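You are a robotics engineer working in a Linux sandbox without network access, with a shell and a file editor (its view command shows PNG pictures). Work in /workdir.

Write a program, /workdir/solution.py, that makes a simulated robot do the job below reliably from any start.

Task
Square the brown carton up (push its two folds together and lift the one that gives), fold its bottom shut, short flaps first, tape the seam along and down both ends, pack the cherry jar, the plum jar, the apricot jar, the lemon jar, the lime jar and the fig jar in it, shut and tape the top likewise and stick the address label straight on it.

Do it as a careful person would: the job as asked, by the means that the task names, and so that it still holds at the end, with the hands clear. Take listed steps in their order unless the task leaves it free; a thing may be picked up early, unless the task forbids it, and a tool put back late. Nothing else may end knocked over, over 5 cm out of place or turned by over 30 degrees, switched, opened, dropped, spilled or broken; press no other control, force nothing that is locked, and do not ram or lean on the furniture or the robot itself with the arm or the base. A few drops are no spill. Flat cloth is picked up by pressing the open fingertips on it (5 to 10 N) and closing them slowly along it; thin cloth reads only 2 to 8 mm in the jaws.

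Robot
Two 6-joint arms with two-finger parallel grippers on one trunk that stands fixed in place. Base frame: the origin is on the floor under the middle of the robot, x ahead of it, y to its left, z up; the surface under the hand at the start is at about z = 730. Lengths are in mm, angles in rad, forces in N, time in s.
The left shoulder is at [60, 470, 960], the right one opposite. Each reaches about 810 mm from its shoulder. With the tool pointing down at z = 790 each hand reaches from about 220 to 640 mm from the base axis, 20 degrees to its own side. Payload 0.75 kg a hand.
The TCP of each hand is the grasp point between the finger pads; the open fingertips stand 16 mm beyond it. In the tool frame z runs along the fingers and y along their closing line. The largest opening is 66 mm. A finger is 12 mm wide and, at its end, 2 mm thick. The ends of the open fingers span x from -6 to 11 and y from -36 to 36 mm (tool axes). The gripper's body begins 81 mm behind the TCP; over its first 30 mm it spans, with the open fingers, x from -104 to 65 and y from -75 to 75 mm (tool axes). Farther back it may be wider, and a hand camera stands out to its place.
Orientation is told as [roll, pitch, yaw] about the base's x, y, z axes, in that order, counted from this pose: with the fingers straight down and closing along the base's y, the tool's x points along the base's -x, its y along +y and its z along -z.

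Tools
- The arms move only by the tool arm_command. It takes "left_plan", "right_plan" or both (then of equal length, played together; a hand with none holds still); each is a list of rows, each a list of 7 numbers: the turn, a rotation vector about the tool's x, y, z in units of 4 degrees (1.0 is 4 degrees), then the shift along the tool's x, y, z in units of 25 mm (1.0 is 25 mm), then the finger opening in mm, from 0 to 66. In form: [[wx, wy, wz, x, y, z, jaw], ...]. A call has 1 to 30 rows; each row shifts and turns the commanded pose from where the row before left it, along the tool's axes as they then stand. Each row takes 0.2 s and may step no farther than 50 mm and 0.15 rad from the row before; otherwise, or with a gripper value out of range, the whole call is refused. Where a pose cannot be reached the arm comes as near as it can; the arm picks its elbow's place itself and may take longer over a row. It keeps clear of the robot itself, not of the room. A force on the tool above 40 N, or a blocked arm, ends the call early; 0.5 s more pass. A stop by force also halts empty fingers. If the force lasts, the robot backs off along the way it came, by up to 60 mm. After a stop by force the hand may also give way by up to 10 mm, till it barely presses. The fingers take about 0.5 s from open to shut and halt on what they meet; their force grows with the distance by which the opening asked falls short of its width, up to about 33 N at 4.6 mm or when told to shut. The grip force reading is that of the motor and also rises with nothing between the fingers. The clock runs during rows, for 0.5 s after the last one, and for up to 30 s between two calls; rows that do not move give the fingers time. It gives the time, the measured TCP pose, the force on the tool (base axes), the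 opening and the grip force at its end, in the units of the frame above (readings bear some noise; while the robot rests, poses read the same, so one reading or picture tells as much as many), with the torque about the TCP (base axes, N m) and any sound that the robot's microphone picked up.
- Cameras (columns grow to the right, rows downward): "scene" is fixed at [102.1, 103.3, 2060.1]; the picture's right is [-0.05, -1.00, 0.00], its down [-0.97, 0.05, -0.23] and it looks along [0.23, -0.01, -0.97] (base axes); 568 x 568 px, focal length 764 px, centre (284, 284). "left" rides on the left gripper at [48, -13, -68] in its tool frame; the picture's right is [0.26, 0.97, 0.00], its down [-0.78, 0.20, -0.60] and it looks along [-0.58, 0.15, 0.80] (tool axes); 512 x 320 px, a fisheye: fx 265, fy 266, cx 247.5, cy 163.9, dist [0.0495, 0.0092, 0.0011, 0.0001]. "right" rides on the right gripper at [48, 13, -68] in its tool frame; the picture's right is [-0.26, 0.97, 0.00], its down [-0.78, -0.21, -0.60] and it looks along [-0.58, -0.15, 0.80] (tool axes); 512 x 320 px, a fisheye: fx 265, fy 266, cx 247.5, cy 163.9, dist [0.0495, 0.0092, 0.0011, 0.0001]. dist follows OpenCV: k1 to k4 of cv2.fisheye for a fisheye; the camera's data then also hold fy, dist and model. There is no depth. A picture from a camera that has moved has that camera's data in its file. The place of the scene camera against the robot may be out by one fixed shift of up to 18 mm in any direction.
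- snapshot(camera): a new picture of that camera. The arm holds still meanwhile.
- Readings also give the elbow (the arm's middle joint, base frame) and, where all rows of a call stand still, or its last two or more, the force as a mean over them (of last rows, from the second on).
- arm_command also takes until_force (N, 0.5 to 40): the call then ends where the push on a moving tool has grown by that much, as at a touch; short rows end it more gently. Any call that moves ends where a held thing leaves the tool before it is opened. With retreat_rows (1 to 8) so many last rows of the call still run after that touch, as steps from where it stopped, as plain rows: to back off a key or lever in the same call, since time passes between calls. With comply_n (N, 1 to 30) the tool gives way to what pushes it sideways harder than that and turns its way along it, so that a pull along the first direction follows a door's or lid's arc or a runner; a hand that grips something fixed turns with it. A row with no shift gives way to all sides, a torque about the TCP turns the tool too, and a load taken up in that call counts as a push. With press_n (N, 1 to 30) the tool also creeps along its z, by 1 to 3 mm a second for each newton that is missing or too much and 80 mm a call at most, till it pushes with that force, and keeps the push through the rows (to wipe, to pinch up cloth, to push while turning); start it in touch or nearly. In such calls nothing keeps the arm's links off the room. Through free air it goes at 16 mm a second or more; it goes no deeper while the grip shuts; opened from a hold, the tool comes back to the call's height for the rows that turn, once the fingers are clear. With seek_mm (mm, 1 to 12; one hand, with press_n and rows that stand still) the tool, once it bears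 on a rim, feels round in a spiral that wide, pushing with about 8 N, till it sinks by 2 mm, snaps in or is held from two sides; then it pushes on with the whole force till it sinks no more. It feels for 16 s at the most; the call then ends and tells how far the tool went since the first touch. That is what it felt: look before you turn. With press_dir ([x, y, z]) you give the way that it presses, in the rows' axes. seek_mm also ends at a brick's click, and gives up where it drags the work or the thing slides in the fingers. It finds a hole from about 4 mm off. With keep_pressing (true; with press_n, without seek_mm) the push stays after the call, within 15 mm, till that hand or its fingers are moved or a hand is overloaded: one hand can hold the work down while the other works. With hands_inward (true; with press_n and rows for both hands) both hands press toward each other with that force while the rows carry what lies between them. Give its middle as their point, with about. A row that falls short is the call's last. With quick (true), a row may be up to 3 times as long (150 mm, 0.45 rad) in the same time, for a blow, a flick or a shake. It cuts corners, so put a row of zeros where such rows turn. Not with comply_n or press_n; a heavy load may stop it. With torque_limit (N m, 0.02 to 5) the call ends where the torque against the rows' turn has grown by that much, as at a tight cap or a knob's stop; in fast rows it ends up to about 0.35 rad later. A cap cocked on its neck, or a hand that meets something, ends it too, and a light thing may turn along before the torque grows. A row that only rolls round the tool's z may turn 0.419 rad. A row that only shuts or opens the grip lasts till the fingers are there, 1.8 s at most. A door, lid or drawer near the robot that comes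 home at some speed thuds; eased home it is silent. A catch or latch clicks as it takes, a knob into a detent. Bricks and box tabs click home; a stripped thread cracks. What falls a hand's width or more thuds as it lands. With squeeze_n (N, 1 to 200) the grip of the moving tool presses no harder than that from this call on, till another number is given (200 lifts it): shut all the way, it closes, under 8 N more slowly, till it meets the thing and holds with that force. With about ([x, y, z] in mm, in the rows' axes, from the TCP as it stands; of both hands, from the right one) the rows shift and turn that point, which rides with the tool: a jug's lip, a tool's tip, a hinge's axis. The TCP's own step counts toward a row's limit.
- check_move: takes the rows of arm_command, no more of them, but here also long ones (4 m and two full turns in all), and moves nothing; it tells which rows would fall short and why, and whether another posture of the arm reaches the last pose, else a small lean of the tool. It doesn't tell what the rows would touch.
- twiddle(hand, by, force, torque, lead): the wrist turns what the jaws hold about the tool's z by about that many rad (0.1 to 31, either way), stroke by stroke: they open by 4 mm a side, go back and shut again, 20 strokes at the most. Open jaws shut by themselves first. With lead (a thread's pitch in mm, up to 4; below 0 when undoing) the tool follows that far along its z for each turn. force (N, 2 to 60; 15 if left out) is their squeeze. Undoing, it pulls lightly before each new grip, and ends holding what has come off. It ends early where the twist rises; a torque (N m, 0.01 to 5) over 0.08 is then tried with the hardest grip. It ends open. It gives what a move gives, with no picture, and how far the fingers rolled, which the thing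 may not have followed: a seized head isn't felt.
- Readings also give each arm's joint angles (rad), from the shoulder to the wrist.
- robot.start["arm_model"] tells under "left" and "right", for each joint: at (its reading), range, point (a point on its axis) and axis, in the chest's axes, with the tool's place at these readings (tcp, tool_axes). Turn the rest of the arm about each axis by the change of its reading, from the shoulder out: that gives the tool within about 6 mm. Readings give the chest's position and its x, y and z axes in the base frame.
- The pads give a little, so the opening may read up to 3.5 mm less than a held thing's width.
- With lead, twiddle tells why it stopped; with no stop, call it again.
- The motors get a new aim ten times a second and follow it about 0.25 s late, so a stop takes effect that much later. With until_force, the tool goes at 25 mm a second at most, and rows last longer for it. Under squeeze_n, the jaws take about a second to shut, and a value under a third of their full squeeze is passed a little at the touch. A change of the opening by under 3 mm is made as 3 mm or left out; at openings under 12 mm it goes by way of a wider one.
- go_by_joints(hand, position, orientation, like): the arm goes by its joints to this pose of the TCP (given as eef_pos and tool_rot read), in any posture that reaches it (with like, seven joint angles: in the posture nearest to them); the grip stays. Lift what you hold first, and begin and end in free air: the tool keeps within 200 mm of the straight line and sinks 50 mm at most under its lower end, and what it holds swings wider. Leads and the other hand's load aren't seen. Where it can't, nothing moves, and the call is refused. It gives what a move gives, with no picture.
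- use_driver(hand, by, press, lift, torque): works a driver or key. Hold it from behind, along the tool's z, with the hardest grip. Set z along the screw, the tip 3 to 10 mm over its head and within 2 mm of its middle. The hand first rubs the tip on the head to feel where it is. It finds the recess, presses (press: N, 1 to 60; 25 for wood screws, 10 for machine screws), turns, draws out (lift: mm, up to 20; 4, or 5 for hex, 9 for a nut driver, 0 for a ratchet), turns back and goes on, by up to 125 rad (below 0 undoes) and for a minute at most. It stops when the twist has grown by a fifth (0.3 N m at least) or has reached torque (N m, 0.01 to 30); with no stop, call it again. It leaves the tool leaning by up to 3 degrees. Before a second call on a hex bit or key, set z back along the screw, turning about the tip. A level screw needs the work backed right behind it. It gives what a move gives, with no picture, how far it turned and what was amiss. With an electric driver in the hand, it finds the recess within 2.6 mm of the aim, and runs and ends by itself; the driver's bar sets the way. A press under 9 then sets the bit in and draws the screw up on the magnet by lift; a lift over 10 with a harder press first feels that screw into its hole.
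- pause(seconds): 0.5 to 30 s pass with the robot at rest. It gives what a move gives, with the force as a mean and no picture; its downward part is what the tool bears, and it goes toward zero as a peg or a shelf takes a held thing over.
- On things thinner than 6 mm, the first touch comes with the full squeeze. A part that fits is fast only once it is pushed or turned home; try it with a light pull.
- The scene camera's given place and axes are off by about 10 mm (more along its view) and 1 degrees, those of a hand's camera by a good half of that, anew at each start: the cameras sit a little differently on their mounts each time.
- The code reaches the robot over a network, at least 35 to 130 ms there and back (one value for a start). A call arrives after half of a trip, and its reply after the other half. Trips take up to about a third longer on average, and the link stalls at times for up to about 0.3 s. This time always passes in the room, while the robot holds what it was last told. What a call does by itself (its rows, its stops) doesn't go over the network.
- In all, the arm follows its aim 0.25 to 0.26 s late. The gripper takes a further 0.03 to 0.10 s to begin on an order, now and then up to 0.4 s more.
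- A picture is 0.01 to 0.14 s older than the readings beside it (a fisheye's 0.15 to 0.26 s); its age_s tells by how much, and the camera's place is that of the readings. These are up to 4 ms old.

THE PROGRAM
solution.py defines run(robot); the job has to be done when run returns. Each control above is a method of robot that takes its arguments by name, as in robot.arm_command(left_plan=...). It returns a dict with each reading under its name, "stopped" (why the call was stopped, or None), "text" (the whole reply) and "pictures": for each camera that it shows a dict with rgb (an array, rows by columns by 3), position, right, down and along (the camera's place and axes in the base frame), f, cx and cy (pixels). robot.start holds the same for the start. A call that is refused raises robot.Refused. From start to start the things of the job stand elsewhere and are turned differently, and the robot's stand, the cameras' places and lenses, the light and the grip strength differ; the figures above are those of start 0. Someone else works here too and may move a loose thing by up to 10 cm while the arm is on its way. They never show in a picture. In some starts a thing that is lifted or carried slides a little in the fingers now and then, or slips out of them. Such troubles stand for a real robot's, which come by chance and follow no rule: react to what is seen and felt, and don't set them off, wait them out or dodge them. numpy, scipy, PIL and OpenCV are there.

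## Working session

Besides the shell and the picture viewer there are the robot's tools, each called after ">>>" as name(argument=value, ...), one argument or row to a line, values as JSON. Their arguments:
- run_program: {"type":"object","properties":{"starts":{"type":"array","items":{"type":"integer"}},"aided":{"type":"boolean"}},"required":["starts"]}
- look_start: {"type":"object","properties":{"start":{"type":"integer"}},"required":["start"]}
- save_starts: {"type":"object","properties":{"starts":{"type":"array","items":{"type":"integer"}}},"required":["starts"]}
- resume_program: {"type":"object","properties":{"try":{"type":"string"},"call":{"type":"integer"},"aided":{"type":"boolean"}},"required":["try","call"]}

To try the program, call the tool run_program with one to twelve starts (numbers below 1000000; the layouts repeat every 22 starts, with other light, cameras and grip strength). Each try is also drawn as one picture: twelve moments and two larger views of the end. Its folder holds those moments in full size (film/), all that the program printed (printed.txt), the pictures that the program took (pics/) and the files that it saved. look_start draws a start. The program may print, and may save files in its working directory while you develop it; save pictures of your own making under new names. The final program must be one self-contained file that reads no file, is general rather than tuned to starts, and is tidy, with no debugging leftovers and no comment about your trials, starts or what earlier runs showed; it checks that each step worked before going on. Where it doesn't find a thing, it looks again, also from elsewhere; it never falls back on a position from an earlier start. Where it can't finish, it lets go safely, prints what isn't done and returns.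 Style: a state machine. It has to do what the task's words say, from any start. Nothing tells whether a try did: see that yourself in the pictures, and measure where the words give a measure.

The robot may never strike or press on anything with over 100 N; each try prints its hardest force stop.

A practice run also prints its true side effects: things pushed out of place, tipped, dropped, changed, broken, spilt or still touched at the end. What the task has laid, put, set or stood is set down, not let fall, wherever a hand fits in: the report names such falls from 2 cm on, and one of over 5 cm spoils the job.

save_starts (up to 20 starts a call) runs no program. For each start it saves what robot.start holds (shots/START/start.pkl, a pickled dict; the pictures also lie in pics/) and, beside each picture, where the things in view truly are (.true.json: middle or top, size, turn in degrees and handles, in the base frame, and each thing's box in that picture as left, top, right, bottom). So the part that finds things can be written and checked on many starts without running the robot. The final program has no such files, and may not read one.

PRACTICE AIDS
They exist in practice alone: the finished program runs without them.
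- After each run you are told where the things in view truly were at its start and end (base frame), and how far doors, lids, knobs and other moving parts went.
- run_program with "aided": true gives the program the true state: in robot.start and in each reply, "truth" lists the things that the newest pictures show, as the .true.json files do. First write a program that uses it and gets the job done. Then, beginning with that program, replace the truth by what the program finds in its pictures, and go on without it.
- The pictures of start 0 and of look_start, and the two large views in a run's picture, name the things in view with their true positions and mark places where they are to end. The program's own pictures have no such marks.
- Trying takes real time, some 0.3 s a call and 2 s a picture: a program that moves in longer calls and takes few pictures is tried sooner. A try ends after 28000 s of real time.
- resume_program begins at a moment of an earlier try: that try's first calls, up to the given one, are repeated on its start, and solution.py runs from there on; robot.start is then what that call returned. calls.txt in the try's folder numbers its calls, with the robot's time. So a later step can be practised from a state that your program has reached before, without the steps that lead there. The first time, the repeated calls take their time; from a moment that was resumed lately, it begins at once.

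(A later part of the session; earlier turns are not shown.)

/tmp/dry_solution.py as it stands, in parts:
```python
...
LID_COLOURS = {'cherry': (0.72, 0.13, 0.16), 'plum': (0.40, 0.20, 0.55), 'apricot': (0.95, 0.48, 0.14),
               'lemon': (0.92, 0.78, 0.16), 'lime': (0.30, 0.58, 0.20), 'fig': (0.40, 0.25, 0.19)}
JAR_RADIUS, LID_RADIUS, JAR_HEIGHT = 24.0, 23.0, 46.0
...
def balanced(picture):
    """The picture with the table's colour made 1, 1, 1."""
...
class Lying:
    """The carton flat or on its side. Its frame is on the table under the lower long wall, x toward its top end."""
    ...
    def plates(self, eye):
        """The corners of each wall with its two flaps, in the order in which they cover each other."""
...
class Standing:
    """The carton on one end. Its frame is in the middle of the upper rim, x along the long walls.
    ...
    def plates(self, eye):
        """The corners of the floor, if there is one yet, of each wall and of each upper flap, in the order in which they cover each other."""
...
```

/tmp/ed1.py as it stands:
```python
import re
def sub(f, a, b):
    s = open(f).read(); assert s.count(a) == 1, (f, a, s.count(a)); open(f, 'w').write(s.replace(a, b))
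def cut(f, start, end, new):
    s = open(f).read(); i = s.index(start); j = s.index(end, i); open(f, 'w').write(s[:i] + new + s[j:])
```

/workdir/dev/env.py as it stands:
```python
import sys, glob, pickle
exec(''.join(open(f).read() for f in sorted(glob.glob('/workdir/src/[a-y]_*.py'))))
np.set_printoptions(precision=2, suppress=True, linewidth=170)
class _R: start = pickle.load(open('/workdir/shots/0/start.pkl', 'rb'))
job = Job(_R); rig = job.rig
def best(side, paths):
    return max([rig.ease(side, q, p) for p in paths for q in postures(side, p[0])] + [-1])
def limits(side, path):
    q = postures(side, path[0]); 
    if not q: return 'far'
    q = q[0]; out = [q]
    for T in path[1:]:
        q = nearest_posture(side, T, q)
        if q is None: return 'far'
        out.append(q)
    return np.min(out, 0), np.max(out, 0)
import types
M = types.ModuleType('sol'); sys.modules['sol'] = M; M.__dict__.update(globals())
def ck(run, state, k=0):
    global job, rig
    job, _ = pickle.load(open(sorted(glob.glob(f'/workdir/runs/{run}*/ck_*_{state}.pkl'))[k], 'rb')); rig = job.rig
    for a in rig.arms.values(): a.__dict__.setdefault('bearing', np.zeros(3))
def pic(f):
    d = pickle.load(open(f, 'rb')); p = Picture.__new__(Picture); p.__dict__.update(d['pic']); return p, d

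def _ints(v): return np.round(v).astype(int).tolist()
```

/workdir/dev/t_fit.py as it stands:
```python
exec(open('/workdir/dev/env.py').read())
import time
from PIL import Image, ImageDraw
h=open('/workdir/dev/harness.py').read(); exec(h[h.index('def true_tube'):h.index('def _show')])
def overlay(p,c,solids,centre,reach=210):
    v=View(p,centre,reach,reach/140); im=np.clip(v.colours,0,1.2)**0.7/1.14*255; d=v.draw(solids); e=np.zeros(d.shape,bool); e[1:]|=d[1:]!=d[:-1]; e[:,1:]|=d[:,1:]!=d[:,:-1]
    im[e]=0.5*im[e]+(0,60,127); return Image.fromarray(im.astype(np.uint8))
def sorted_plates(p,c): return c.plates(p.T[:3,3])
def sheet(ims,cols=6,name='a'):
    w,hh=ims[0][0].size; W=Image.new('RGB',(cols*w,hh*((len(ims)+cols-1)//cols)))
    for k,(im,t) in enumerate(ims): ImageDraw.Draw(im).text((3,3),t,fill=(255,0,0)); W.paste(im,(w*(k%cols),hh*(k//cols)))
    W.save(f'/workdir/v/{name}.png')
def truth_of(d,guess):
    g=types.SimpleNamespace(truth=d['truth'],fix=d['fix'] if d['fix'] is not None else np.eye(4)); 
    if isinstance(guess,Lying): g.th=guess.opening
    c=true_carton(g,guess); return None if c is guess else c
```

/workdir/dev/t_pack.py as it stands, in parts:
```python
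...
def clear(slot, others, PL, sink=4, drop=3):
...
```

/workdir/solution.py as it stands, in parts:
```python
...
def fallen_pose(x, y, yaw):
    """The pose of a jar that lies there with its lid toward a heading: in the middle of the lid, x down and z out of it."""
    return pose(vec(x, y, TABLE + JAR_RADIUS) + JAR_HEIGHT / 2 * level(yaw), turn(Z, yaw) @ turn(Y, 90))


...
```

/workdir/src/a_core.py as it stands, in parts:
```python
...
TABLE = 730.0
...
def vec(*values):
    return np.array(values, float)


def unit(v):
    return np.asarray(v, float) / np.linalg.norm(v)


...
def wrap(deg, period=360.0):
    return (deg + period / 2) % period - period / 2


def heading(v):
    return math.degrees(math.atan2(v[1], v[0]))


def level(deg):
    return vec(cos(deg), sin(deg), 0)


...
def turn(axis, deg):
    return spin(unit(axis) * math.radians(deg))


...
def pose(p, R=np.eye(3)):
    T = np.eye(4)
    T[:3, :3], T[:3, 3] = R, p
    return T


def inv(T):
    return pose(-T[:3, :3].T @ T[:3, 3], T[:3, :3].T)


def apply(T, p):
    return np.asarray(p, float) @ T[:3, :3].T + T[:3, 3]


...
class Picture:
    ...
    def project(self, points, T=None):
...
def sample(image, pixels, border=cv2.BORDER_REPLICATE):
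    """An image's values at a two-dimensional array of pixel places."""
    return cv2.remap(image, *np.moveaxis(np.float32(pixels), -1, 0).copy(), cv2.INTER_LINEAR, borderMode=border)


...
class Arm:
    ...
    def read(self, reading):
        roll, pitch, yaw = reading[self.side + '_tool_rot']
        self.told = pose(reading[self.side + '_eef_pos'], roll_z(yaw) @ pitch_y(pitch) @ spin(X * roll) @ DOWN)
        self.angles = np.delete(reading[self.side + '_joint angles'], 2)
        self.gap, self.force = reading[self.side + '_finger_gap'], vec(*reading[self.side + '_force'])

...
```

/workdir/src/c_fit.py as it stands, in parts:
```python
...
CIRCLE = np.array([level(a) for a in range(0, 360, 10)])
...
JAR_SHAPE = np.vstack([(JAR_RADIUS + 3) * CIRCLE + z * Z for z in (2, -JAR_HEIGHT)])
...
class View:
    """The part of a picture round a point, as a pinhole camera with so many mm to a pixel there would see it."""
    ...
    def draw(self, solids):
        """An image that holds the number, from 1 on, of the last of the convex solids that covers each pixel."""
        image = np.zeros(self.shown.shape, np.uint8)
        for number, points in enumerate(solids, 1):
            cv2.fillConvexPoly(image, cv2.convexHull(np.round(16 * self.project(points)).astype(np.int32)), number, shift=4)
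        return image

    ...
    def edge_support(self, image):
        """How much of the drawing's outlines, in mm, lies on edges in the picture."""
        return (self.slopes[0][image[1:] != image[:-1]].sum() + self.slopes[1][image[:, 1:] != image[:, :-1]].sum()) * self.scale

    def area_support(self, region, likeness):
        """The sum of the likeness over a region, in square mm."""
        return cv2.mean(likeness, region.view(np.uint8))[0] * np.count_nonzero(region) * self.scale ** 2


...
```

>>> run_program(
  starts=[120,121,122,123],
  aided=true,
)

```text
start 120: the program ran to its end; ended at 896 s after 597 calls; force stops 0; side effects: none; picture: runs/102_start120/film.png
truly, at the start (base frame, mm): cherry jar middle [553.0, 51.0, 753.0], turned -111.0 degrees; brown carton inside top [330.0, 270.0, 808.0], turned -90.0 degrees; plum jar middle [336.0, -229.0, 753.0], turned -7.0 degrees; apricot jar middle [469.0, -48.0, 753.0], turned -19.0 degrees; lemon jar middle [284.0, -156.0, 753.0], turned -153.0 degrees; lime jar middle [496.0, -193.0, 753.0], turned -39.0 degrees; fig jar middle [556.0, 153.0, 753.0], turned 94.0 degrees; address label middle [610.0, -110.0, 805.0], turned -90.0 degrees; brown carton back wall middle [380.0, 120.0, 741.0], turned to 178.0 degrees (shut 90.0, open 0.0); brown carton right wall middle [380.0, 90.0, 734.0], turned to 2.0 degrees (shut 90.0, open 0.0); brown carton back top flap middle [474.0, 120.0, 741.0], turned to 0.0 degrees (shut 90.0, open 0.0); brown carton back bottom flap middle [286.0, 120.0, 741.0], turned to 0.0 degrees (shut 90.0, open 0.0); brown carton right top flap middle [470.0, 90.0, 734.0], turned to -0.0 degrees (shut 90.0, open 0.0); brown carton right bottom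 flap middle [290.0, 90.0, 734.0], turned to -0.0 degrees (shut 90.0, open 0.0); brown carton left wall middle [380.0, 300.0, 738.0], turned to 2.0 degrees (shut 90.0, open 0.0); brown carton front top flap middle [474.0, 270.0, 732.0], turned to 0.0 degrees (shut 90.0, open 0.0)
truly, at the end (base frame, mm): brown carton middle [293.0, 63.0, 787.0], turned 43.0 degrees; cherry jar middle [543.0, 42.0, 754.0], turned 66.0 degrees; brown carton inside top [346.0, 7.0, 738.0], turned 43.0 degrees; plum jar middle [343.0, -215.0, 754.0], turned -109.0 degrees; apricot jar middle [473.0, -125.0, 753.0], turned -11.0 degrees; lemon jar middle [264.0, -242.0, 753.0], turned -156.0 degrees; lime jar middle [496.0, -193.0, 753.0], turned -39.0 degrees; fig jar middle [556.0, 153.0, 753.0], turned 94.0 degrees; address label middle [610.0, -110.0, 805.0], turned -90.0 degrees; growing cup middle [295.0, -335.0, 752.0], turned -90.0 degrees; brown carton front top flap middle [275.0, 82.0, 871.0], turned to -42.9 degrees (shut 90.0, open 0.0); brown carton left top flap middle [248.0, -84.0, 866.0], turned to -44.4 degrees (shut 90.0, open 0.0); chives name plate middle [280.0, -435.0, 754.0], turned -90.0 degrees; growing cup middle [385.0, -335.0, 752.0], turned -90.0 degrees; brown carton right top flap middle [443.0, 99.0, 867.0], turned to -44.2 degrees (shut 90.0, open 0.0); thyme name plate middle [280.0, -510.0, 754.0], turned -90.0 degrees
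truly, parts that move: brown carton back wall turns from 90 (shut) to 0 (open) degrees: 178 at the start, 45 to 178 on the way, 90.2 at the end; brown carton right wall turns from 90 (shut) to 0 (open) degrees: 2 at the start, 2 to 135 on the way, 89.8 at the end; brown carton back top flap turns from 90 (shut) to 0 (open) degrees: 0 at the start, -83.4 to 1.4 on the way, -41.8 at the end; brown carton back bottom flap turns from 90 (shut) to 0 (open) degrees: 0 at the start, -9.6 to 90.4 on the way, 90.1 at the end; brown carton right top flap turns from 90 (shut) to 0 (open) degrees: -0 at the start, -87.7 to 0.4 on the way, -44.2 at the end; brown carton right bottom flap turns from 90 (shut) to 0 (open) degrees: -0 at the start, -0 to 137.1 on the way, 89.8 at the end; brown carton left wall turns from 90 (shut) to 0 (open) degrees: 2 at the start, 2 to 135 on the way, 89.8 at the end; brown carton front top flap turns from 90 (shut) to 0 (open) degrees: 0 at the start, -85.3 to 1 on the way, -42.9 at the end
lay: the apricot jar is not in the hand
pack: the plum jar is not to be seen
pack: the plum jar is not to be seen
pack: the plum jar is not to be seen
stopped pack

start 121: the program ran to its end; ended at 305 s after 215 calls; force stops 0; side effects: none; picture: runs/102_start121/film.png
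truly, at the start (base frame, mm): cherry jar middle [319.0, -229.0, 753.0], turned -160.0 degrees; brown carton inside top [385.0, 246.0, 808.0], turned -107.0 degrees; plum jar middle [434.0, -59.0, 753.0], turned -48.0 degrees; apricot jar middle [450.0, -246.0, 753.0], turned 56.0 degrees; lemon jar middle [351.0, -125.0, 753.0], turned 82.0 degrees; lime jar middle [520.0, -129.0, 753.0], turned 166.0 degrees; fig jar middle [620.0, 127.0, 753.0], turned 95.0 degrees; address label middle [625.0, -188.0, 805.0], turned -87.0 degrees; brown carton right wall middle [378.0, 59.0, 734.0], turned to 2.0 degrees (shut 90.0, open 0.0); growing cup middle [345.0, -335.0, 752.0], turned -90.0 degrees; brown carton back bottom flap middle [298.0, 116.0, 741.0], turned to 0.0 degrees (shut 90.0, open 0.0); brown carton back wall middle [387.0, 88.0, 741.0], turned to 178.0 degrees (shut 90.0, open 0.0); brown carton right bottom flap middle [292.0, 86.0, 734.0], turned to -0.0 degrees (shut 90.0, open 0.0); growing cup middle [435.0, -335.0, 752.0], turned -90.0 degrees; brown carton back top flap middle [477.0, 60.0, 741.0], turned to 0.0 degrees (shut 90.0, open 0.0); growing cup middle [525.0, -335.0, 752.0], turned -90.0 degrees
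truly, at the end (base frame, mm): cherry jar middle [322.0, -243.0, 754.0], turned 57.0 degrees; brown carton inside top [385.0, 246.0, 808.0], turned -107.0 degrees; plum jar middle [422.0, -58.0, 754.0], turned 174.0 degrees; apricot jar middle [446.0, -243.0, 754.0], turned 105.0 degrees; lemon jar middle [357.0, -126.0, 754.0], turned -151.0 degrees; lime jar middle [523.0, -128.0, 754.0], turned 119.0 degrees; fig jar middle [622.0, 125.0, 754.0], turned -101.0 degrees; address label middle [625.0, -188.0, 805.0], turned -87.0 degrees; growing cup middle [345.0, -335.0, 752.0], turned -90.0 degrees; chives name plate middle [330.0, -435.0, 754.0], turned -90.0 degrees; brown carton left bottom flap middle [355.0, 287.0, 738.0], turned to 0.0 degrees (shut 90.0, open 0.0); brown carton front bottom flap middle [342.0, 259.0, 732.0], turned to 0.0 degrees (shut 90.0, open 0.0); growing cup middle [435.0, -335.0, 752.0], turned -90.0 degrees; thyme name plate middle [330.0, -510.0, 754.0], turned -90.0 degrees; brown carton left wall middle [441.0, 260.0, 738.0], turned to 2.0 degrees (shut 90.0, open 0.0); label rack middle [330.0, -510.0, 738.0], turned -90.0 degrees
truly, parts that move: brown carton right wall turns from 90 (shut) to 0 (open) degrees: 2 at the start, 2 to 2 on the way, 2 at the end; brown carton back bottom flap turns from 90 (shut) to 0 (open) degrees: 0 at the start, 0 to 0 on the way, 0 at the end; brown carton back wall turns from 90 (shut) to 0 (open) degrees: 178 at the start, 178 to 178 on the way, 178 at the end; brown carton right bottom flap turns from 90 (shut) to 0 (open) degrees: -0 at the start, -0 to -0 on the way, -0 at the end; brown carton back top flap turns from 90 (shut) to 0 (open) degrees: 0 at the start, 0 to 0 on the way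, 0 at the end; brown carton left bottom flap turns from 90 (shut) to 0 (open) degrees: 0 at the start, 0 to 0 on the way, 0 at the end; brown carton front bottom flap turns from 90 (shut) to 0 (open) degrees: 0 at the start, 0 to 0 on the way, 0 at the end; brown carton left wall turns from 90 (shut) to 0 (open) degrees: 2 at the start, 2 to 2 on the way, 2 at the end
stopped x

start 122: the program ran to its end; ended at 294 s after 212 calls; force stops 0; side effects: none; picture: runs/102_start122/film.png
truly, at the start (base frame, mm): cherry jar middle [289.0, -95.0, 753.0], turned -71.0 degrees; brown carton inside top [330.0, 270.0, 808.0], turned -90.0 degrees; plum jar middle [324.0, -228.0, 753.0], turned -83.0 degrees; apricot jar middle [552.0, 14.0, 753.0], turned 120.0 degrees; lemon jar middle [362.0, -156.0, 753.0], turned 167.0 degrees; lime jar middle [571.0, 153.0, 753.0], turned -119.0 degrees; fig jar middle [569.0, -225.0, 753.0], turned -146.0 degrees; address label middle [610.0, -110.0, 805.0], turned -90.0 degrees; brown carton back wall middle [380.0, 120.0, 741.0], turned to 178.0 degrees (shut 90.0, open 0.0); brown carton back top flap middle [474.0, 120.0, 741.0], turned to 0.0 degrees (shut 90.0, open 0.0); brown carton right wall middle [380.0, 90.0, 734.0], turned to 2.0 degrees (shut 90.0, open 0.0); brown carton front top flap middle [474.0, 270.0, 732.0], turned to 0.0 degrees (shut 90.0, open 0.0); brown carton left wall middle [380.0, 300.0, 738.0], turned to 2.0 degrees (shut 90.0, open 0.0); brown carton left top flap middle [470.0, 300.0, 738.0], turned to 0.0 degrees (shut 90.0, open 0.0); brown carton back bottom flap middle [286.0, 120.0, 741.0], turned to 0.0 degrees (shut 90.0, open 0.0); brown carton right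 bottom flap middle [290.0, 90.0, 734.0], turned to -0.0 degrees (shut 90.0, open 0.0)
truly, at the end (base frame, mm): cherry jar middle [292.0, -96.0, 754.0], turned -10.0 degrees; brown carton inside top [331.0, 271.0, 808.0], turned -91.0 degrees; plum jar middle [332.0, -221.0, 754.0], turned 68.0 degrees; apricot jar middle [548.0, 14.0, 754.0], turned -75.0 degrees; lemon jar middle [362.0, -163.0, 754.0], turned 68.0 degrees; lime jar middle [573.0, 153.0, 754.0], turned 14.0 degrees; fig jar middle [571.0, -220.0, 754.0], turned -75.0 degrees; address label middle [610.0, -110.0, 805.0], turned -90.0 degrees; growing cup middle [295.0, -335.0, 752.0], turned -90.0 degrees; chives name plate middle [280.0, -435.0, 754.0], turned -90.0 degrees; growing cup middle [385.0, -335.0, 752.0], turned -90.0 degrees; brown carton left bottom flap middle [291.0, 302.0, 738.0], turned to 0.0 degrees (shut 90.0, open 0.0); brown carton front bottom flap middle [287.0, 272.0, 732.0], turned to 0.0 degrees (shut 90.0, open 0.0); brown carton left wall middle [381.0, 301.0, 738.0], turned to 2.0 degrees (shut 90.0, open 0.0); thyme name plate middle [280.0, -510.0, 754.0], turned -90.0 degrees; growing cup middle [476.0, -336.0, 752.0], turned -90.0 degrees
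truly, parts that move: brown carton back wall turns from 90 (shut) to 0 (open) degrees: 178 at the start, 178 to 178 on the way, 178 at the end; brown carton back top flap turns from 90 (shut) to 0 (open) degrees: 0 at the start, 0 to 0 on the way, 0 at the end; brown carton right wall turns from 90 (shut) to 0 (open) degrees: 2 at the start, 2 to 2 on the way, 2 at the end; brown carton front top flap turns from 90 (shut) to 0 (open) degrees: 0 at the start, 0 to 0 on the way, 0 at the end; brown carton left wall turns from 90 (shut) to 0 (open) degrees: 2 at the start, 2 to 2 on the way, 2 at the end; brown carton left top flap turns from 90 (shut) to 0 (open) degrees: 0 at the start, 0 to 0 on the way, 0 at the end; brown carton back bottom flap turns from 90 (shut) to 0 (open) degrees: 0 at the start, 0 to 0 on the way, 0 at the end; brown carton right bottom flap turns from 90 (shut) to 0 (open) degrees: -0 at the start, -0 to -0 on the way, -0 at the end
stopped x

start 123: the program ran to its end; ended at 309 s after 207 calls; force stops 0; side effects: none; picture: runs/102_start123/film.png
truly, at the start (base frame, mm): cherry jar middle [287.0, -93.0, 753.0], turned -127.0 degrees; brown carton inside top [240.0, 233.0, 808.0], turned -82.0 degrees; plum jar middle [339.0, -185.0, 753.0], turned -153.0 degrees; apricot jar middle [406.0, -69.0, 753.0], turned -2.0 degrees; lemon jar middle [579.0, 23.0, 753.0], turned -140.0 degrees; lime jar middle [488.0, -61.0, 753.0], turned -51.0 degrees; fig jar middle [452.0, -171.0, 753.0], turned 78.0 degrees; address label middle [634.0, -125.0, 805.0], turned -107.0 degrees; brown carton back top flap middle [402.0, 104.0, 741.0], turned to 0.0 degrees (shut 90.0, open 0.0); brown carton back wall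 middle [309.0, 91.0, 741.0], turned to 178.0 degrees (shut 90.0, open 0.0); brown carton front top flap middle [382.0, 252.0, 732.0], turned to 0.0 degrees (shut 90.0, open 0.0); brown carton left top flap middle [374.0, 282.0, 738.0], turned to 0.0 degrees (shut 90.0, open 0.0); brown carton right wall middle [313.0, 61.0, 734.0], turned to 2.0 degrees (shut 90.0, open 0.0); brown carton left wall middle [285.0, 270.0, 738.0], turned to 2.0 degrees (shut 90.0, open 0.0); brown carton back bottom flap middle [216.0, 79.0, 741.0], turned to 0.0 degrees (shut 90.0, open 0.0); brown carton right bottom flap middle [224.0, 49.0, 734.0], turned to -0.0 degrees (shut 90.0, open 0.0)
truly, at the end (base frame, mm): cherry jar middle [285.0, -92.0, 754.0], turned 54.0 degrees; brown carton inside top [240.0, 233.0, 808.0], turned -82.0 degrees; plum jar middle [334.0, -183.0, 754.0], turned -179.0 degrees; apricot jar middle [406.0, -71.0, 754.0], turned -112.0 degrees; lemon jar middle [577.0, 32.0, 754.0], turned 77.0 degrees; lime jar middle [492.0, -60.0, 754.0], turned 104.0 degrees; fig jar middle [448.0, -175.0, 754.0], turned -164.0 degrees; address label middle [634.0, -125.0, 805.0], turned -107.0 degrees; growing cup middle [295.0, -335.0, 752.0], turned -90.0 degrees; chives name plate middle [280.0, -435.0, 754.0], turned -90.0 degrees; growing cup middle [385.0, -335.0, 752.0], turned -90.0 degrees; brown carton left wall middle [285.0, 270.0, 738.0], turned to 2.0 degrees (shut 90.0, open 0.0); brown carton left top flap middle [374.0, 282.0, 738.0], turned to 0.0 degrees (shut 90.0, open 0.0); thyme name plate middle [280.0, -510.0, 754.0], turned -90.0 degrees; brown carton left bottom flap middle [196.0, 258.0, 738.0], turned to 0.0 degrees (shut 90.0, open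 0.0); brown carton front top flap middle [382.0, 252.0, 732.0], turned to 0.0 degrees (shut 90.0, open 0.0)
truly, parts that move: brown carton back top flap turns from 90 (shut) to 0 (open) degrees: 0 at the start, 0 to 0 on the way, 0 at the end; brown carton back wall turns from 90 (shut) to 0 (open) degrees: 178 at the start, 178 to 178 on the way, 178 at the end; brown carton front top flap turns from 90 (shut) to 0 (open) degrees: 0 at the start, 0 to 0 on the way, 0 at the end; brown carton left top flap turns from 90 (shut) to 0 (open) degrees: 0 at the start, 0 to 0 on the way, 0 at the end; brown carton right wall turns from 90 (shut) to 0 (open) degrees: 2 at the start, 2 to 2 on the way, 2 at the end; brown carton left wall turns from 90 (shut) to 0 (open) degrees: 2 at the start, 2 to 2 on the way, 2 at the end; brown carton back bottom flap turns from 90 (shut) to 0 (open) degrees: 0 at the start, 0 to 0 on the way, 0 at the end; brown carton right bottom flap turns from 90 (shut) to 0 (open) degrees: -0 at the start, -0 to -0 on the way, -0 at the end
stopped x
```

```bash
cd /workdir; grep -h -E '^laid|not laid' runs/102_*/log.txt | cut -c1-170; grep -B12 'TROUBLE lay' runs/102_start120/log.txt | cut -c1-170; cat > /tmp/j2.py <<'EOF'
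exec(open('/workdir/dev/t_fit.py').read())
def cases():
    for d in sorted(glob.glob('/workdir/runs/102_*')):
        groups = {}
        for f in sorted(glob.glob(d + '/p_*.pkl')):
            p, D = pic(f)
            if D['state'] and D['state'].startswith('fallen'): groups.setdefault(D['state'], []).append((p, D))
        for st, G in groups.items():
            _, name, yaw = st.split(); t = [D['truth'][name + ' jar'] for _, D in G if name + ' jar' in D['truth']][-1]
            yield d, name, float(yaw), apply(G[0][1]['fix'], t['centre']), [p for p, _ in G], G[-1][1]
if __name__ == '__main__':
    ims = []
    for d, name, yaw, c, P, D in list(cases())[int(sys.argv[1]):][:8]:
        k = next(i for i, p in enumerate(P) if p.camera == 'scene'); P = P[:k + 1]
        for p in (P + P[-1:] * 2)[:3]:
            v = View(p, c, 50, 0.45); im = np.clip(v.colours, 0, 1.2) ** 0.8 / 1.16 * 255
            ims.append((Image.fromarray(im.astype(np.uint8)), f"{d[-3:]} {name} {yaw} {p.camera}"))
    sheet(ims, 6)
EOF
python3 /tmp/j2.py 2
```

```text
laid cherry left 52 [556, 48, 776] 156 {'name': 'cherry jar', 'centre': [543.0, 42.0, 754.0], 'size': [48.0, 48.0, 46.0], 'yaw': 66.0, 'tilt': 90, 'foot_top_z': [728.0, 7
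laid plum right -42 [338, -230, 776] 156 {'name': 'plum jar', 'centre': [343.0, -215.0, 754.0], 'size': [48.0, 48.0, 46.0], 'yaw': -109.0, 'tilt': 90, 'foot_top_z': [720.
laid cherry right 52 [319, -229, 776] 325 {'name': 'cherry jar', 'centre': [322.0, -243.0, 754.0], 'size': [48.0, 48.0, 46.0], 'yaw': 57.0, 'tilt': 90, 'foot_top_z': [727
laid plum right -42 [434, -59, 776] 260 {'name': 'plum jar', 'centre': [422.0, -58.0, 754.0], 'size': [48.0, 48.0, 46.0], 'yaw': 174.0, 'tilt': 90, 'foot_top_z': [720.0, 
laid apricot right 52 [449, -246, 776] 195 {'name': 'apricot jar', 'centre': [446.0, -243.0, 754.0], 'size': [48.0, 48.0, 46.0], 'yaw': 105.0, 'tilt': 90, 'foot_top_z': [
laid lemon right -42 [351, -125, 776] 299 {'name': 'lemon jar', 'centre': [357.0, -126.0, 754.0], 'size': [48.0, 48.0, 46.0], 'yaw': -151.0, 'tilt': 90, 'foot_top_z': [72
laid lime right -42 [520, -130, 776] 208 {'name': 'lime jar', 'centre': [523.0, -128.0, 754.0], 'size': [48.0, 48.0, 46.0], 'yaw': 119.0, 'tilt': 90, 'foot_top_z': [728.0
laid fig left 52 [621, 126, 776] 169 {'name': 'fig jar', 'centre': [622.0, 125.0, 754.0], 'size': [48.0, 48.0, 46.0], 'yaw': -101.0, 'tilt': 90, 'foot_top_z': [726.0, 783
laid cherry right -42 [288, -94, 776] 260 {'name': 'cherry jar', 'centre': [292.0, -96.0, 754.0], 'size': [48.0, 48.0, 46.0], 'yaw': -10.0, 'tilt': 90, 'foot_top_z': [720
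laid plum right 52 [324, -227, 776] 338 {'name': 'plum jar', 'centre': [331.0, -225.0, 754.0], 'size': [48.0, 48.0, 46.0], 'yaw': 68.0, 'tilt': 90, 'foot_top_z': [721.0, 
laid apricot right -42 [550, 16, 776] 195 {'name': 'apricot jar', 'centre': [548.0, 14.0, 754.0], 'size': [48.0, 48.0, 46.0], 'yaw': -75.0, 'tilt': 90, 'foot_top_z': [728
laid lemon right 52 [360, -155, 776] 338 {'name': 'lemon jar', 'centre': [362.0, -163.0, 754.0], 'size': [48.0, 48.0, 46.0], 'yaw': 68.0, 'tilt': 90, 'foot_top_z': [720.0
laid lime left 52 [569, 155, 776] 104 {'name': 'lime jar', 'centre': [573.0, 153.0, 754.0], 'size': [48.0, 48.0, 46.0], 'yaw': 14.0, 'tilt': 90, 'foot_top_z': [721.0, 787
laid fig right 52 [568, -222, 776] 195 {'name': 'fig jar', 'centre': [571.0, -220.0, 754.0], 'size': [48.0, 48.0, 46.0], 'yaw': -75.0, 'tilt': 90, 'foot_top_z': [721.0, 7
laid cherry right -42 [288, -92, 776] 325 {'name': 'cherry jar', 'centre': [286.0, -92.0, 754.0], 'size': [48.0, 48.0, 46.0], 'yaw': 54.0, 'tilt': 90, 'foot_top_z': [725.
laid plum right -42 [341, -183, 776] 91 {'name': 'plum jar', 'centre': [334.0, -183.0, 754.0], 'size': [48.0, 48.0, 46.0], 'yaw': -179.0, 'tilt': 90, 'foot_top_z': [722.0
laid apricot right 52 [407, -67, 776] 156 {'name': 'apricot jar', 'centre': [406.0, -71.0, 754.0], 'size': [48.0, 48.0, 46.0], 'yaw': -112.0, 'tilt': 90, 'foot_top_z': [7
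laid lemon left 52 [579, 26, 776] 169 {'name': 'lemon jar', 'centre': [577.0, 32.0, 754.0], 'size': [48.0, 48.0, 46.0], 'yaw': 77.0, 'tilt': 90, 'foot_top_z': [728.0, 780
laid lime right 52 [489, -59, 776] 195 {'name': 'lime jar', 'centre': [492.0, -60.0, 754.0], 'size': [48.0, 48.0, 46.0], 'yaw': 104.0, 'tilt': 90, 'foot_top_z': [722.0, 7
laid fig right -42 [454, -168, 776] 286 {'name': 'fig jar', 'centre': [448.0, -175.0, 754.0], 'size': [48.0, 48.0, 46.0], 'yaw': -164.0, 'tilt': 90, 'foot_top_z': [722.0,
     #83 r n9 lag[93,22,-26] 16d dq[-9.7,24.6,-11.8,0.2,-0.5,-0.1] F[3,1,3] g66.0
     #87 l n10 lag[-26,-341,-30] 43d dq[36.9,35.5,-31.6,-0.0,-26.1,-0.0] F[4,-2,2] g66.0
     #87 r n10 lag[-86,-16,24] 15d dq[9.9,-22.7,10.8,0.2,0.2,0.2] F[-3,-3,-3] g66.0
     #89 r n15 lag[-201,-242,207] 76d dq[2.3,-57.6,19.6,-69.7,42.5,109.9] F[-6,-3,1] g66.0
     #90 r n1 lag[7,-2,-2] 1d dq[-0.5,0.6,-0.8,-0.0,-0.3,-0.7] F[-6,-2,2] g66.0
     #91 r n1 lag[3,7,1] 1d dq[0.4,1.0,-1.8,0.4,0.6,0.8] F[6,3,-3] g66.0
     #92 r n2 lag[3,3,46] 1d dq[-0.1,-5.0,-0.6,-3.6,1.7,5.5] F[-1,-1,2] g66.0
     #95 r n6 lag[2,-32,44] 1d dq[-3.6,-7.9,5.6,-4.1,3.3,3.0] F[-5,-4,2] g66.0
  [136] at jar R e[2,0,4] 1d F[-5,-4,2] g66 L[382,268,0,2] t[-0.01,1.0,0.01]
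     #96 r n3 lag[2,4,-2] 0d dq[0.2,0.8,-1.2,0.0,0.3,0.5] F[-6,-4,3] g0.0
     #97 r n6 lag[4,39,-81] 0d dq[3.7,13.5,-8.2,7.1,-3.8,-6.5] F[6,4,-3] g0.0
  [140] lifted R e[2,-3,2] 1d F[6,4,-3] g0 L[382,267,0,2] t[0.14,0.99,0.0]
TROUBLE lay the apricot jar is not in the hand [2494, 1618, 1630]
```

View /workdir/v/a.png

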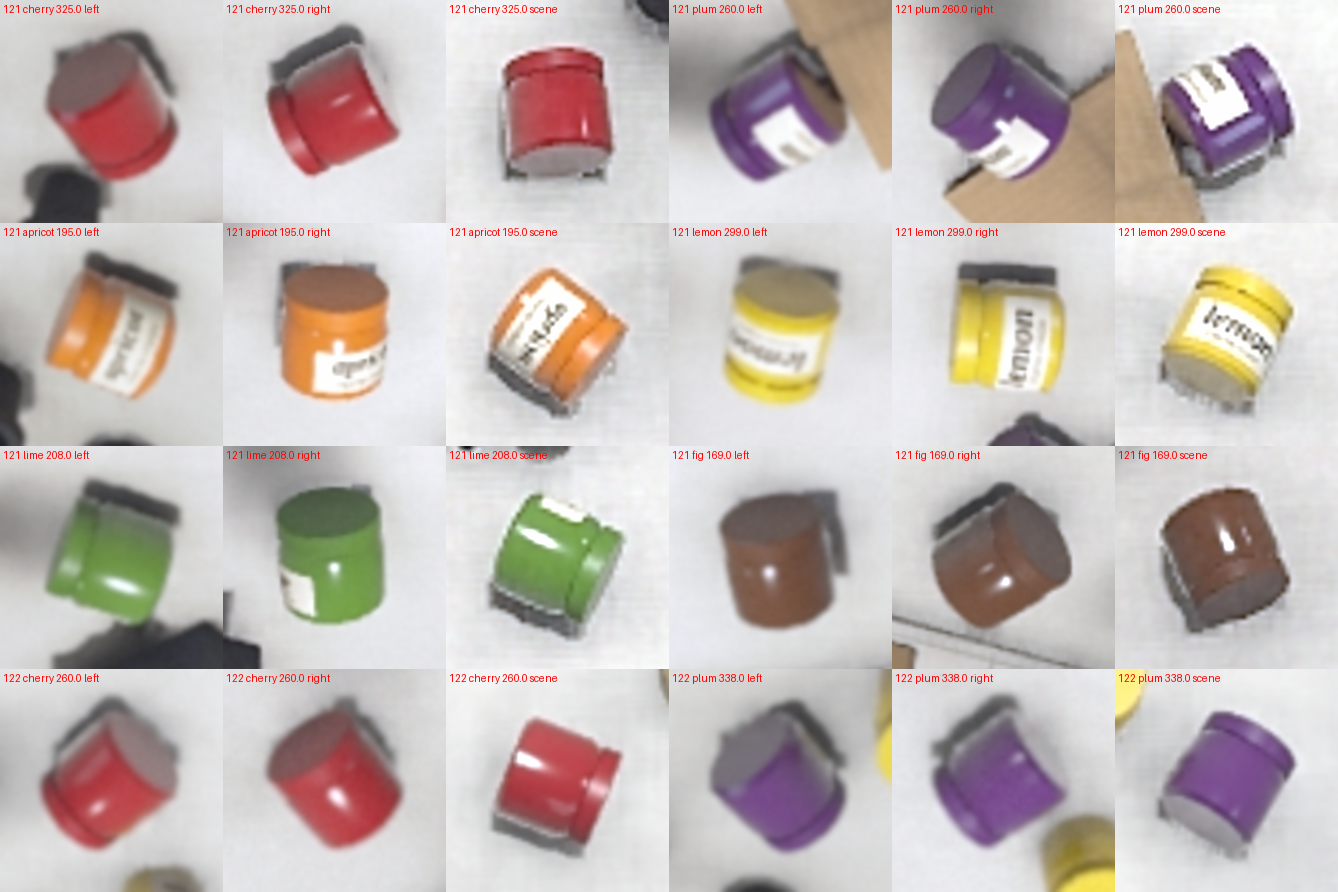

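```bash
cd /workdir && cat > src/d_fallen.py <<'EOF'


# ---------------------------------------------------------------- a jar that has fallen on its side

JAR_ENDS = [(JAR_RADIUS - 1) * CIRCLE - depth * Z for depth in (0, JAR_HEIGHT)]


def fallen_pose(x, y, yaw):
    """The pose of a jar that lies there with its lid toward a heading: in the middle of the lid, x down and z out of it."""
    return pose(vec(x, y, TABLE + JAR_RADIUS) + JAR_HEIGHT / 2 * level(yaw), turn(Z, yaw) @ turn(Y, 90))


def is_tinted(colours, name):
    """From 0 to 1, how surely each pixel has a jar's colour."""
    tint, wanted = colours - colours.mean(2, keepdims=True), unit(LID_COLOURS[name] - np.mean(LID_COLOURS[name]))
    along = tint @ wanted
    across = np.linalg.norm(tint - along[..., None] * wanted, axis=2)
    return np.float32(np.clip(((along - 1.5 * across) / (colours.mean(2) + 0.05) - 0.04) / 0.12, 0, 1))


def lid_signs(view, tinted, jar):
    """How much a view speaks for the lid being where this pose has it: a dark groove runs below it, and no paper label."""
    eye = apply(inv(jar), view.origin) * (1, 1, 0)
    rim = (JAR_RADIUS - 1) * CIRCLE[(CIRCLE @ unit(eye) > 0.4) & (CIRCLE[:, 0] < 0.1)]
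    pixels = np.array([view.project(apply(jar, rim - depth * Z)) for depth in range(4, 18)])
    light = np.log(sample(view.colours, pixels).max(2) + 0.05)
    groove = np.minimum(light[:3].max(0), light[-4:].max(0)) - light[3:9].min(0)
    return np.sum(np.minimum(groove, 0.15) - 0.2 * (1 - sample(tinted, pixels)[8:].mean(0)))


def spot_fallen(pictures, name, near, clutter):
    """The pose of a jar that lies on its side not far from a place, or None. What the clutter covers tells nothing."""
    def views_of(centre, reach, scale):
        views = [View(picture, centre, reach, scale) for picture in pictures]
        return [(view, is_tinted(view.colours, name) * (view.shown & (view.draw(clutter) == 0))) for view in views]

    def score(values):
        jar, total = fallen_pose(*values), 0
        for view, tinted in views:
            ends = [apply(jar, end) for end in JAR_ENDS]
            image = view.draw([np.vstack(ends), ends[int(apply(inv(jar), view.origin)[2] < -JAR_HEIGHT / 2)]])
            total += view.area_support(image > 0, tinted) + 3 * view.edge_support(image)
        return total

    grid = (near[0], near[1], TABLE + JAR_RADIUS) + 5 * np.array(list(product(range(-40, 41), range(-40, 41), [0])))
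    cover = sum(sample(cv2.blur(tinted, (22, 22)), view.project(grid)[None], cv2.BORDER_CONSTANT)[0] for view, tinted in views_of(near, 250, 2))
    middle = grid[np.argmax(cover - np.linalg.norm(grid - near, axis=1) / 400)]
    views = views_of(middle, 55, 0.7)
    x, y, yaw = max((climb(score, vec(*middle[:2], yaw), np.diag([3.0, 3, 6]), (1, 0.5, 0.2)) for yaw in range(0, 180, 30)), key=score)
    jar = max((fallen_pose(x, y, yaw + a) for a in (0, 180)), key=lambda jar: sum(lid_signs(*view, jar) for view in views))
    return jar if score((x, y, yaw)) > 500 * len(pictures) else None
EOF
cat > /tmp/j3.py <<'EOF'
__name__ = 'x'; exec(open('/tmp/j2.py').read())
_ls = lid_signs; signs = []
def lid_signs(*a):
    r = _ls(*a); signs.append(r); return r
_climb = climb
def climb(score, *a):
    v = _climb(score, *a); scores.append((round(score(v)), round(v[2]))); return v
def all_cases():
    for d, name, yaw, c, P, D in cases():
        k = next(i for i, p in enumerate(P) if p.camera == 'scene'); t = D['truth'].get(name + ' jar')
        if t: yaw = t['yaw'] + 90 + 180 * round((yaw - t['yaw'] - 90) / 180)
        clutter = Lying(*D['expect'][1]).plates(Z)
        yield d, name, yaw, c, P[:k + 1], clutter
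        yield d, name, yaw, c, P[k + 1:][:3], clutter
    P = [pic(f'runs/101_start84/p_{s}.pkl') for s in ('641_left', '642_right', '644_scene')]; e = P[0][1]['expect']
    yield '084', 'fig', 72, vec(255, -187, 754), [p for p, _ in P], Standing(*e[1], rim=e[2]).plates(Z)
for d, name, yaw, c, P, clutter in all_cases():
    signs.clear(); scores = []; t0 = time.time()
    J = spot_fallen(P, name, c + (30, -40, 22), clutter)
    if J is None: print(d[-3:], name, None, max(scores)); continue
    m = apply(J, -23 * Z); n = len(P)
    print(d[-3:], name.ljust(7), n, np.round(m - c)[:2], f'{wrap(heading(J[:3, 2]) - yaw):5.0f}', max(scores)[0], max([s for s, a in scores if abs(wrap(a - max(scores)[1], 180)) > 25] + [0]), f'{sum(signs[:n]):.2f} {sum(signs[n:]):.2f} {time.time() - t0:.1f}s')
EOF
timeout 500 python3 /tmp/j3.py
```

```text
120 cherry  3 [-0.  1.]     0 6223 5265 -6.67 0.56 0.2s
120 cherry  3 [-74. -89.]   -42 7049 6543 -0.27 -0.42 0.2s
120 plum    3 [-1.  1.]     1 7127 5983 -1.19 0.85 0.2s
120 plum    3 [-0.  1.]     1 7054 6018 -0.21 0.73 0.2s
121 cherry  3 [-2.  0.]     0 8487 7232 4.62 -0.31 0.2s
121 cherry  3 [-1.  1.]     0 8350 7228 4.04 -0.45 0.2s
121 plum    3 [0. 0.]     1 5195 4559 -9.78 2.02 0.2s
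121 plum    3 [-1. -0.]     3 5014 4448 -9.89 1.96 0.2s
121 apricot 3 [-1.  0.]     1 6884 5721 -5.65 1.77 0.2s
121 apricot 3 [-125.    0.]   132 6999 5698 -1.03 3.24 0.2s
121 lemon   3 [-1. -0.]     1 6718 5470 4.77 -6.19 0.2s
121 lemon   3 [ 0. -1.]     0 6759 5628 -6.21 3.70 0.2s
121 lime    3 [-1. -1.]     1 7558 6295 1.67 -2.57 0.2s
121 lime    3 [-1. -1.]     1 7501 6391 -2.27 1.43 0.2s
121 fig     3 [1. 0.]    -1 7502 6426 -0.44 0.36 0.2s
121 fig     3 [ 2. -1.]   178 7383 6376 0.94 -0.07 0.2s
122 cherry  3 [-1.  0.]    -0 8620 7300 -0.28 2.49 0.2s
122 cherry  3 [-1.  0.]     1 8501 7349 -0.22 1.77 0.2s
122 plum    3 [-0. -1.]     1 7237 6405 3.64 -0.40 0.2s
122 plum    3 [-0. -1.]     1 7023 6377 2.87 -0.43 0.2s
122 apricot 3 [-1.  1.]     1 8842 7120 -0.33 0.70 0.2s
122 apricot 3 [-1.  1.]     1 8741 7229 -0.30 0.36 0.2s
122 lemon   3 [0. 0.]     2 8055 7261 4.72 -0.40 0.2s
122 lemon   3 [ 0. -1.]     1 7866 7279 3.82 -0.31 0.2s
122 lime    3 [-0.  1.]     2 4945 3878 2.42 -12.75 0.2s
122 lime    3 [0. 1.]     2 4649 3798 1.79 -12.26 0.2s
122 fig     3 [2. 2.]  -178 7412 6149 1.42 -0.12 0.2s
122 fig     3 [0. 0.]  -179 7332 6087 0.27 -0.14 0.2s
123 cherry  3 [-1. -2.]     0 8350 7240 4.41 -0.15 0.2s
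123 cherry  3 [0. 0.]     0 8291 7206 3.18 -0.52 0.2s
123 plum    3 [0. 0.]    -1 7442 5928 2.40 -0.93 0.2s
123 plum    3 [1. 0.]    -1 7324 5993 1.77 -0.85 0.2s
123 apricot 3 [ 0. -1.]    -2 8369 6957 -2.25 1.80 0.2s
123 apricot 3 [-1.  0.]    -2 8295 7005 -2.22 1.54 0.2s
123 lemon   3 [-0.  1.]     1 6935 5891 -8.19 1.57 0.2s
123 lemon   3 [0. 1.]    -0 6864 5980 -7.57 1.40 0.2s
123 lime    3 [0. 0.]     1 6662 5476 -6.19 1.38 0.2s
123 lime    3 [-2.  2.]     2 6535 5460 -5.45 0.94 0.2s
123 fig     3 [-42. 104.]  -130 6821 6051 -2.96 1.45 0.2s
123 fig     3 [-42. 104.]  -130 8046 6797 -3.92 0.32 0.2s
084 fig     3 [-2.  3.]  -180 6907 6235 -0.54 -0.36 0.2s
```

```bash
cd /workdir && cat > /tmp/j4.py <<'EOF'
s = open('/tmp/j3.py').read(); exec(s[:s.index('for d, name, yaw, c, P, clutter in all_cases()')])
ims = []
for d, name, yaw, c, P, clutter in all_cases():
    if name not in ('fig',): continue
    J = spot_fallen(P, name, c + (0, 0, 22), clutter); m = apply(J, -23 * Z); y = heading(J[:3, 2]); J = fallen_pose(*m[:2], y + 180 * (abs(wrap(y - yaw)) > 90))
    for p in P:
        A = np.arange(70, 291, 2.0); H = np.arange(6, -52, -0.5)
        pts = np.array([[23 * level(a) + h * Z for a in A] for h in H]); px = p.project(apply(J, pts)); im = sample(balanced(p), px)
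        eye = apply(inv(J), p.T[:3, 3]); vis = np.array([level(a) @ unit(eye) > 0.15 for a in A]); im[:, ~vis] = 0
        ims.append((Image.fromarray((np.clip(im * 1.8, 0, 1) * 255).astype(np.uint8)).resize((220, 232)), f'{d[-3:]} {p.camera} {unit(eye)[2]:.1f}'))
sheet(ims, 6)
EOF
timeout 500 python3 /tmp/j4.py
```

```text
Traceback (most recent call last):
  File "/tmp/j4.py", line 5, in <module>
    J = spot_fallen(P, name, c + (0, 0, 22), clutter); m = apply(J, -23 * Z); y = heading(J[:3, 2]); J = fallen_pose(*m[:2], y + 180 * (abs(wrap(y - yaw)) > 90))
  File "<string>", line 1151, in spot_fallen
  File "<string>", line 1151, in <genexpr>
  File "<string>", line 7, in climb
NameError: name 'scores' is not defined. Did you mean: 'score'?
```

View /workdir/v/a.png

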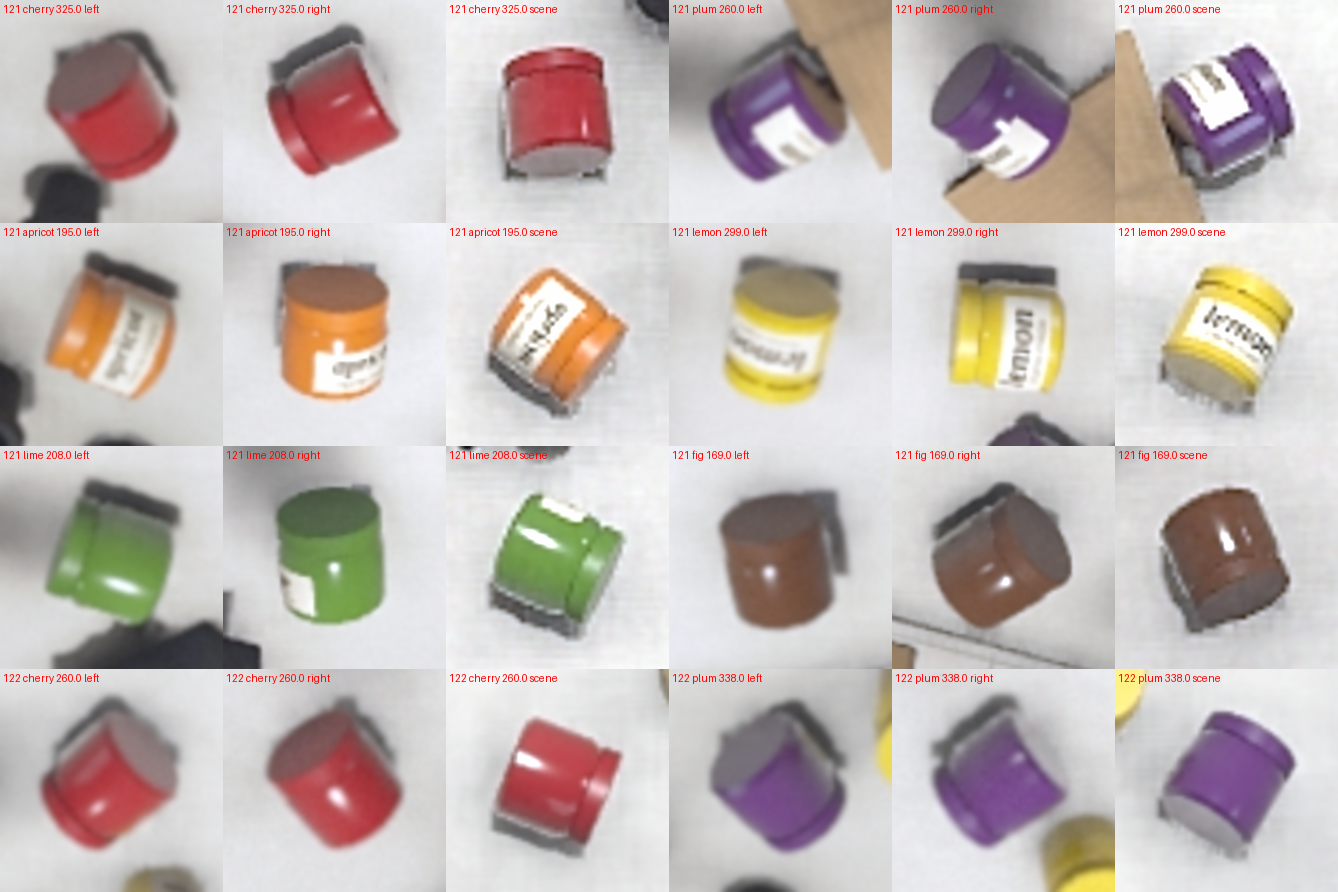

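```bash
cd /workdir && sed -i 's/^ims = \[\]/ims = []; scores = []/' /tmp/j4.py && timeout 500 python3 /tmp/j4.py && python3 -c "
from PIL import Image
im = Image.open('/workdir/v/a.png'); im.resize((im.width*3//4, im.height*3//4)).save('/workdir/v/b.png')"
```

```text
(no output)
```

View /workdir/v/b.png

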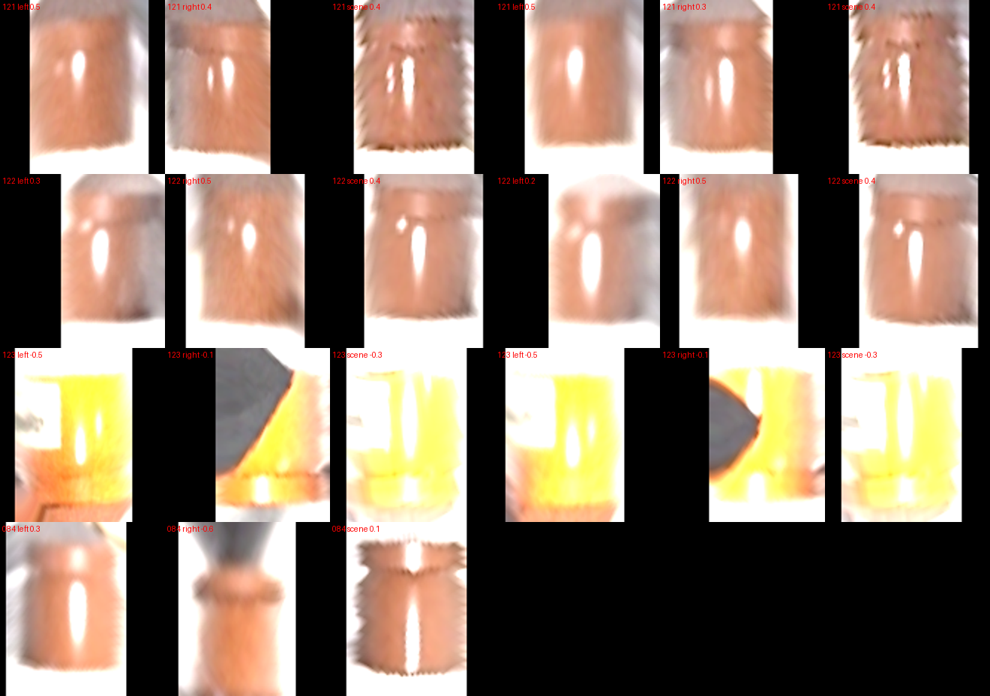

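```bash
cd /workdir && python3 - <<'EOF'
exec(open('/tmp/ed1.py').read())
cut('src/d_fallen.py', "    eye = apply(inv(jar), view.origin)", "def spot_fallen", '''    eye = apply(inv(jar), view.origin) * (1, 1, 0)
    rim = (JAR_RADIUS - 1) * CIRCLE[(CIRCLE @ unit(eye) > 0.3) & (CIRCLE[:, 0] < 0.1)]
    pixels = np.array([view.project(apply(jar, rim - depth * Z)) for depth in range(3, 20)])
    light = np.log(sample(view.colours, pixels).max(2) + 0.05)
    groove = (light[:-6] + light[6:]) / 2 - light[3:-3]
    return min(np.median(groove, axis=1)[1:7].max(), 0.1) - 0.2 * np.percentile(1 - sample(tinted, pixels)[8:15].mean(0), 65)


''')
s = open('/tmp/j3.py').read()
s = s.replace("clutter = Lying(*D['expect'][1]).plates(Z)", "clutter = Lying(*D['expect'][1]).plates(Z) + [apply(D['fix'], t['centre']) + 23 * Z + JAR_SHAPE for k, t in D['truth'].items() if k.endswith(' jar') and name not in k]").replace(':.2f} {sum(signs[n:]):.2f}', ':.3f} {sum(signs[n:]):.3f}')
open('/tmp/j3.py', 'w').write(s)
EOF
timeout 500 python3 /tmp/j3.py | awk '{print $1,$2,$(NF-5),$(NF-4),$(NF-2),$(NF-1)}' | paste - - | column -t
```

```text
bash: column: command not found
```

```bash
cd /workdir && timeout 500 python3 /tmp/j3.py | awk '{print $1,$2,$(NF-5),$(NF-4),$(NF-2),$(NF-1)}' | paste - - 
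```

```text
120 cherry 0 6223 -0.452 0.093	120 cherry 0 6160 -0.526 0.038
120 plum 1 7127 0.037 0.072	120 plum -179 7054 0.123 0.064
121 cherry 0 8487 0.253 0.003	121 cherry 0 8350 0.227 -0.001
121 plum 1 5195 -0.436 0.133	121 plum 3 5014 -0.588 0.052
121 apricot 1 6884 -0.426 0.143	121 apricot 0 6733 -0.429 0.113
121 lemon 1 6718 0.256 -0.461	121 lemon 0 6759 -0.480 0.186
121 lime 1 7558 0.167 -0.147	121 lime 1 7501 -0.113 0.106
121 fig -1 7502 0.033 0.052	121 fig 178 7383 0.168 0.055
122 cherry -0 8620 0.031 0.165	122 cherry 1 8501 0.046 0.117
122 plum 1 7237 0.281 0.018	122 plum 1 7023 0.191 0.024
122 apricot 1 8842 0.005 0.058	122 apricot 1 8741 -0.001 0.038
122 lemon 2 8048 0.268 0.005	122 lemon 1 7864 0.196 0.002
122 lime 2 4945 0.163 -0.591	122 lime 2 4649 0.105 -0.618
122 fig -178 7412 0.160 0.024	122 fig -179 7332 0.115 0.019
123 cherry 0 8350 0.258 0.007	123 cherry 0 8291 0.222 0.005
123 plum -1 7442 0.178 0.007	123 plum -1 7324 0.162 0.007
123 apricot -2 8369 -0.223 0.109	123 apricot -2 8295 -0.257 0.100
123 lemon 1 6935 -0.400 0.128	123 lemon -0 6864 -0.505 0.077
123 lime 1 6662 -0.437 0.104	123 lime 2 6535 -0.482 0.088
123 fig 1 5534 -0.491 0.152	123 fig 3 5366 -0.597 0.223
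084 fig -180 6907 0.006 0.028	
```

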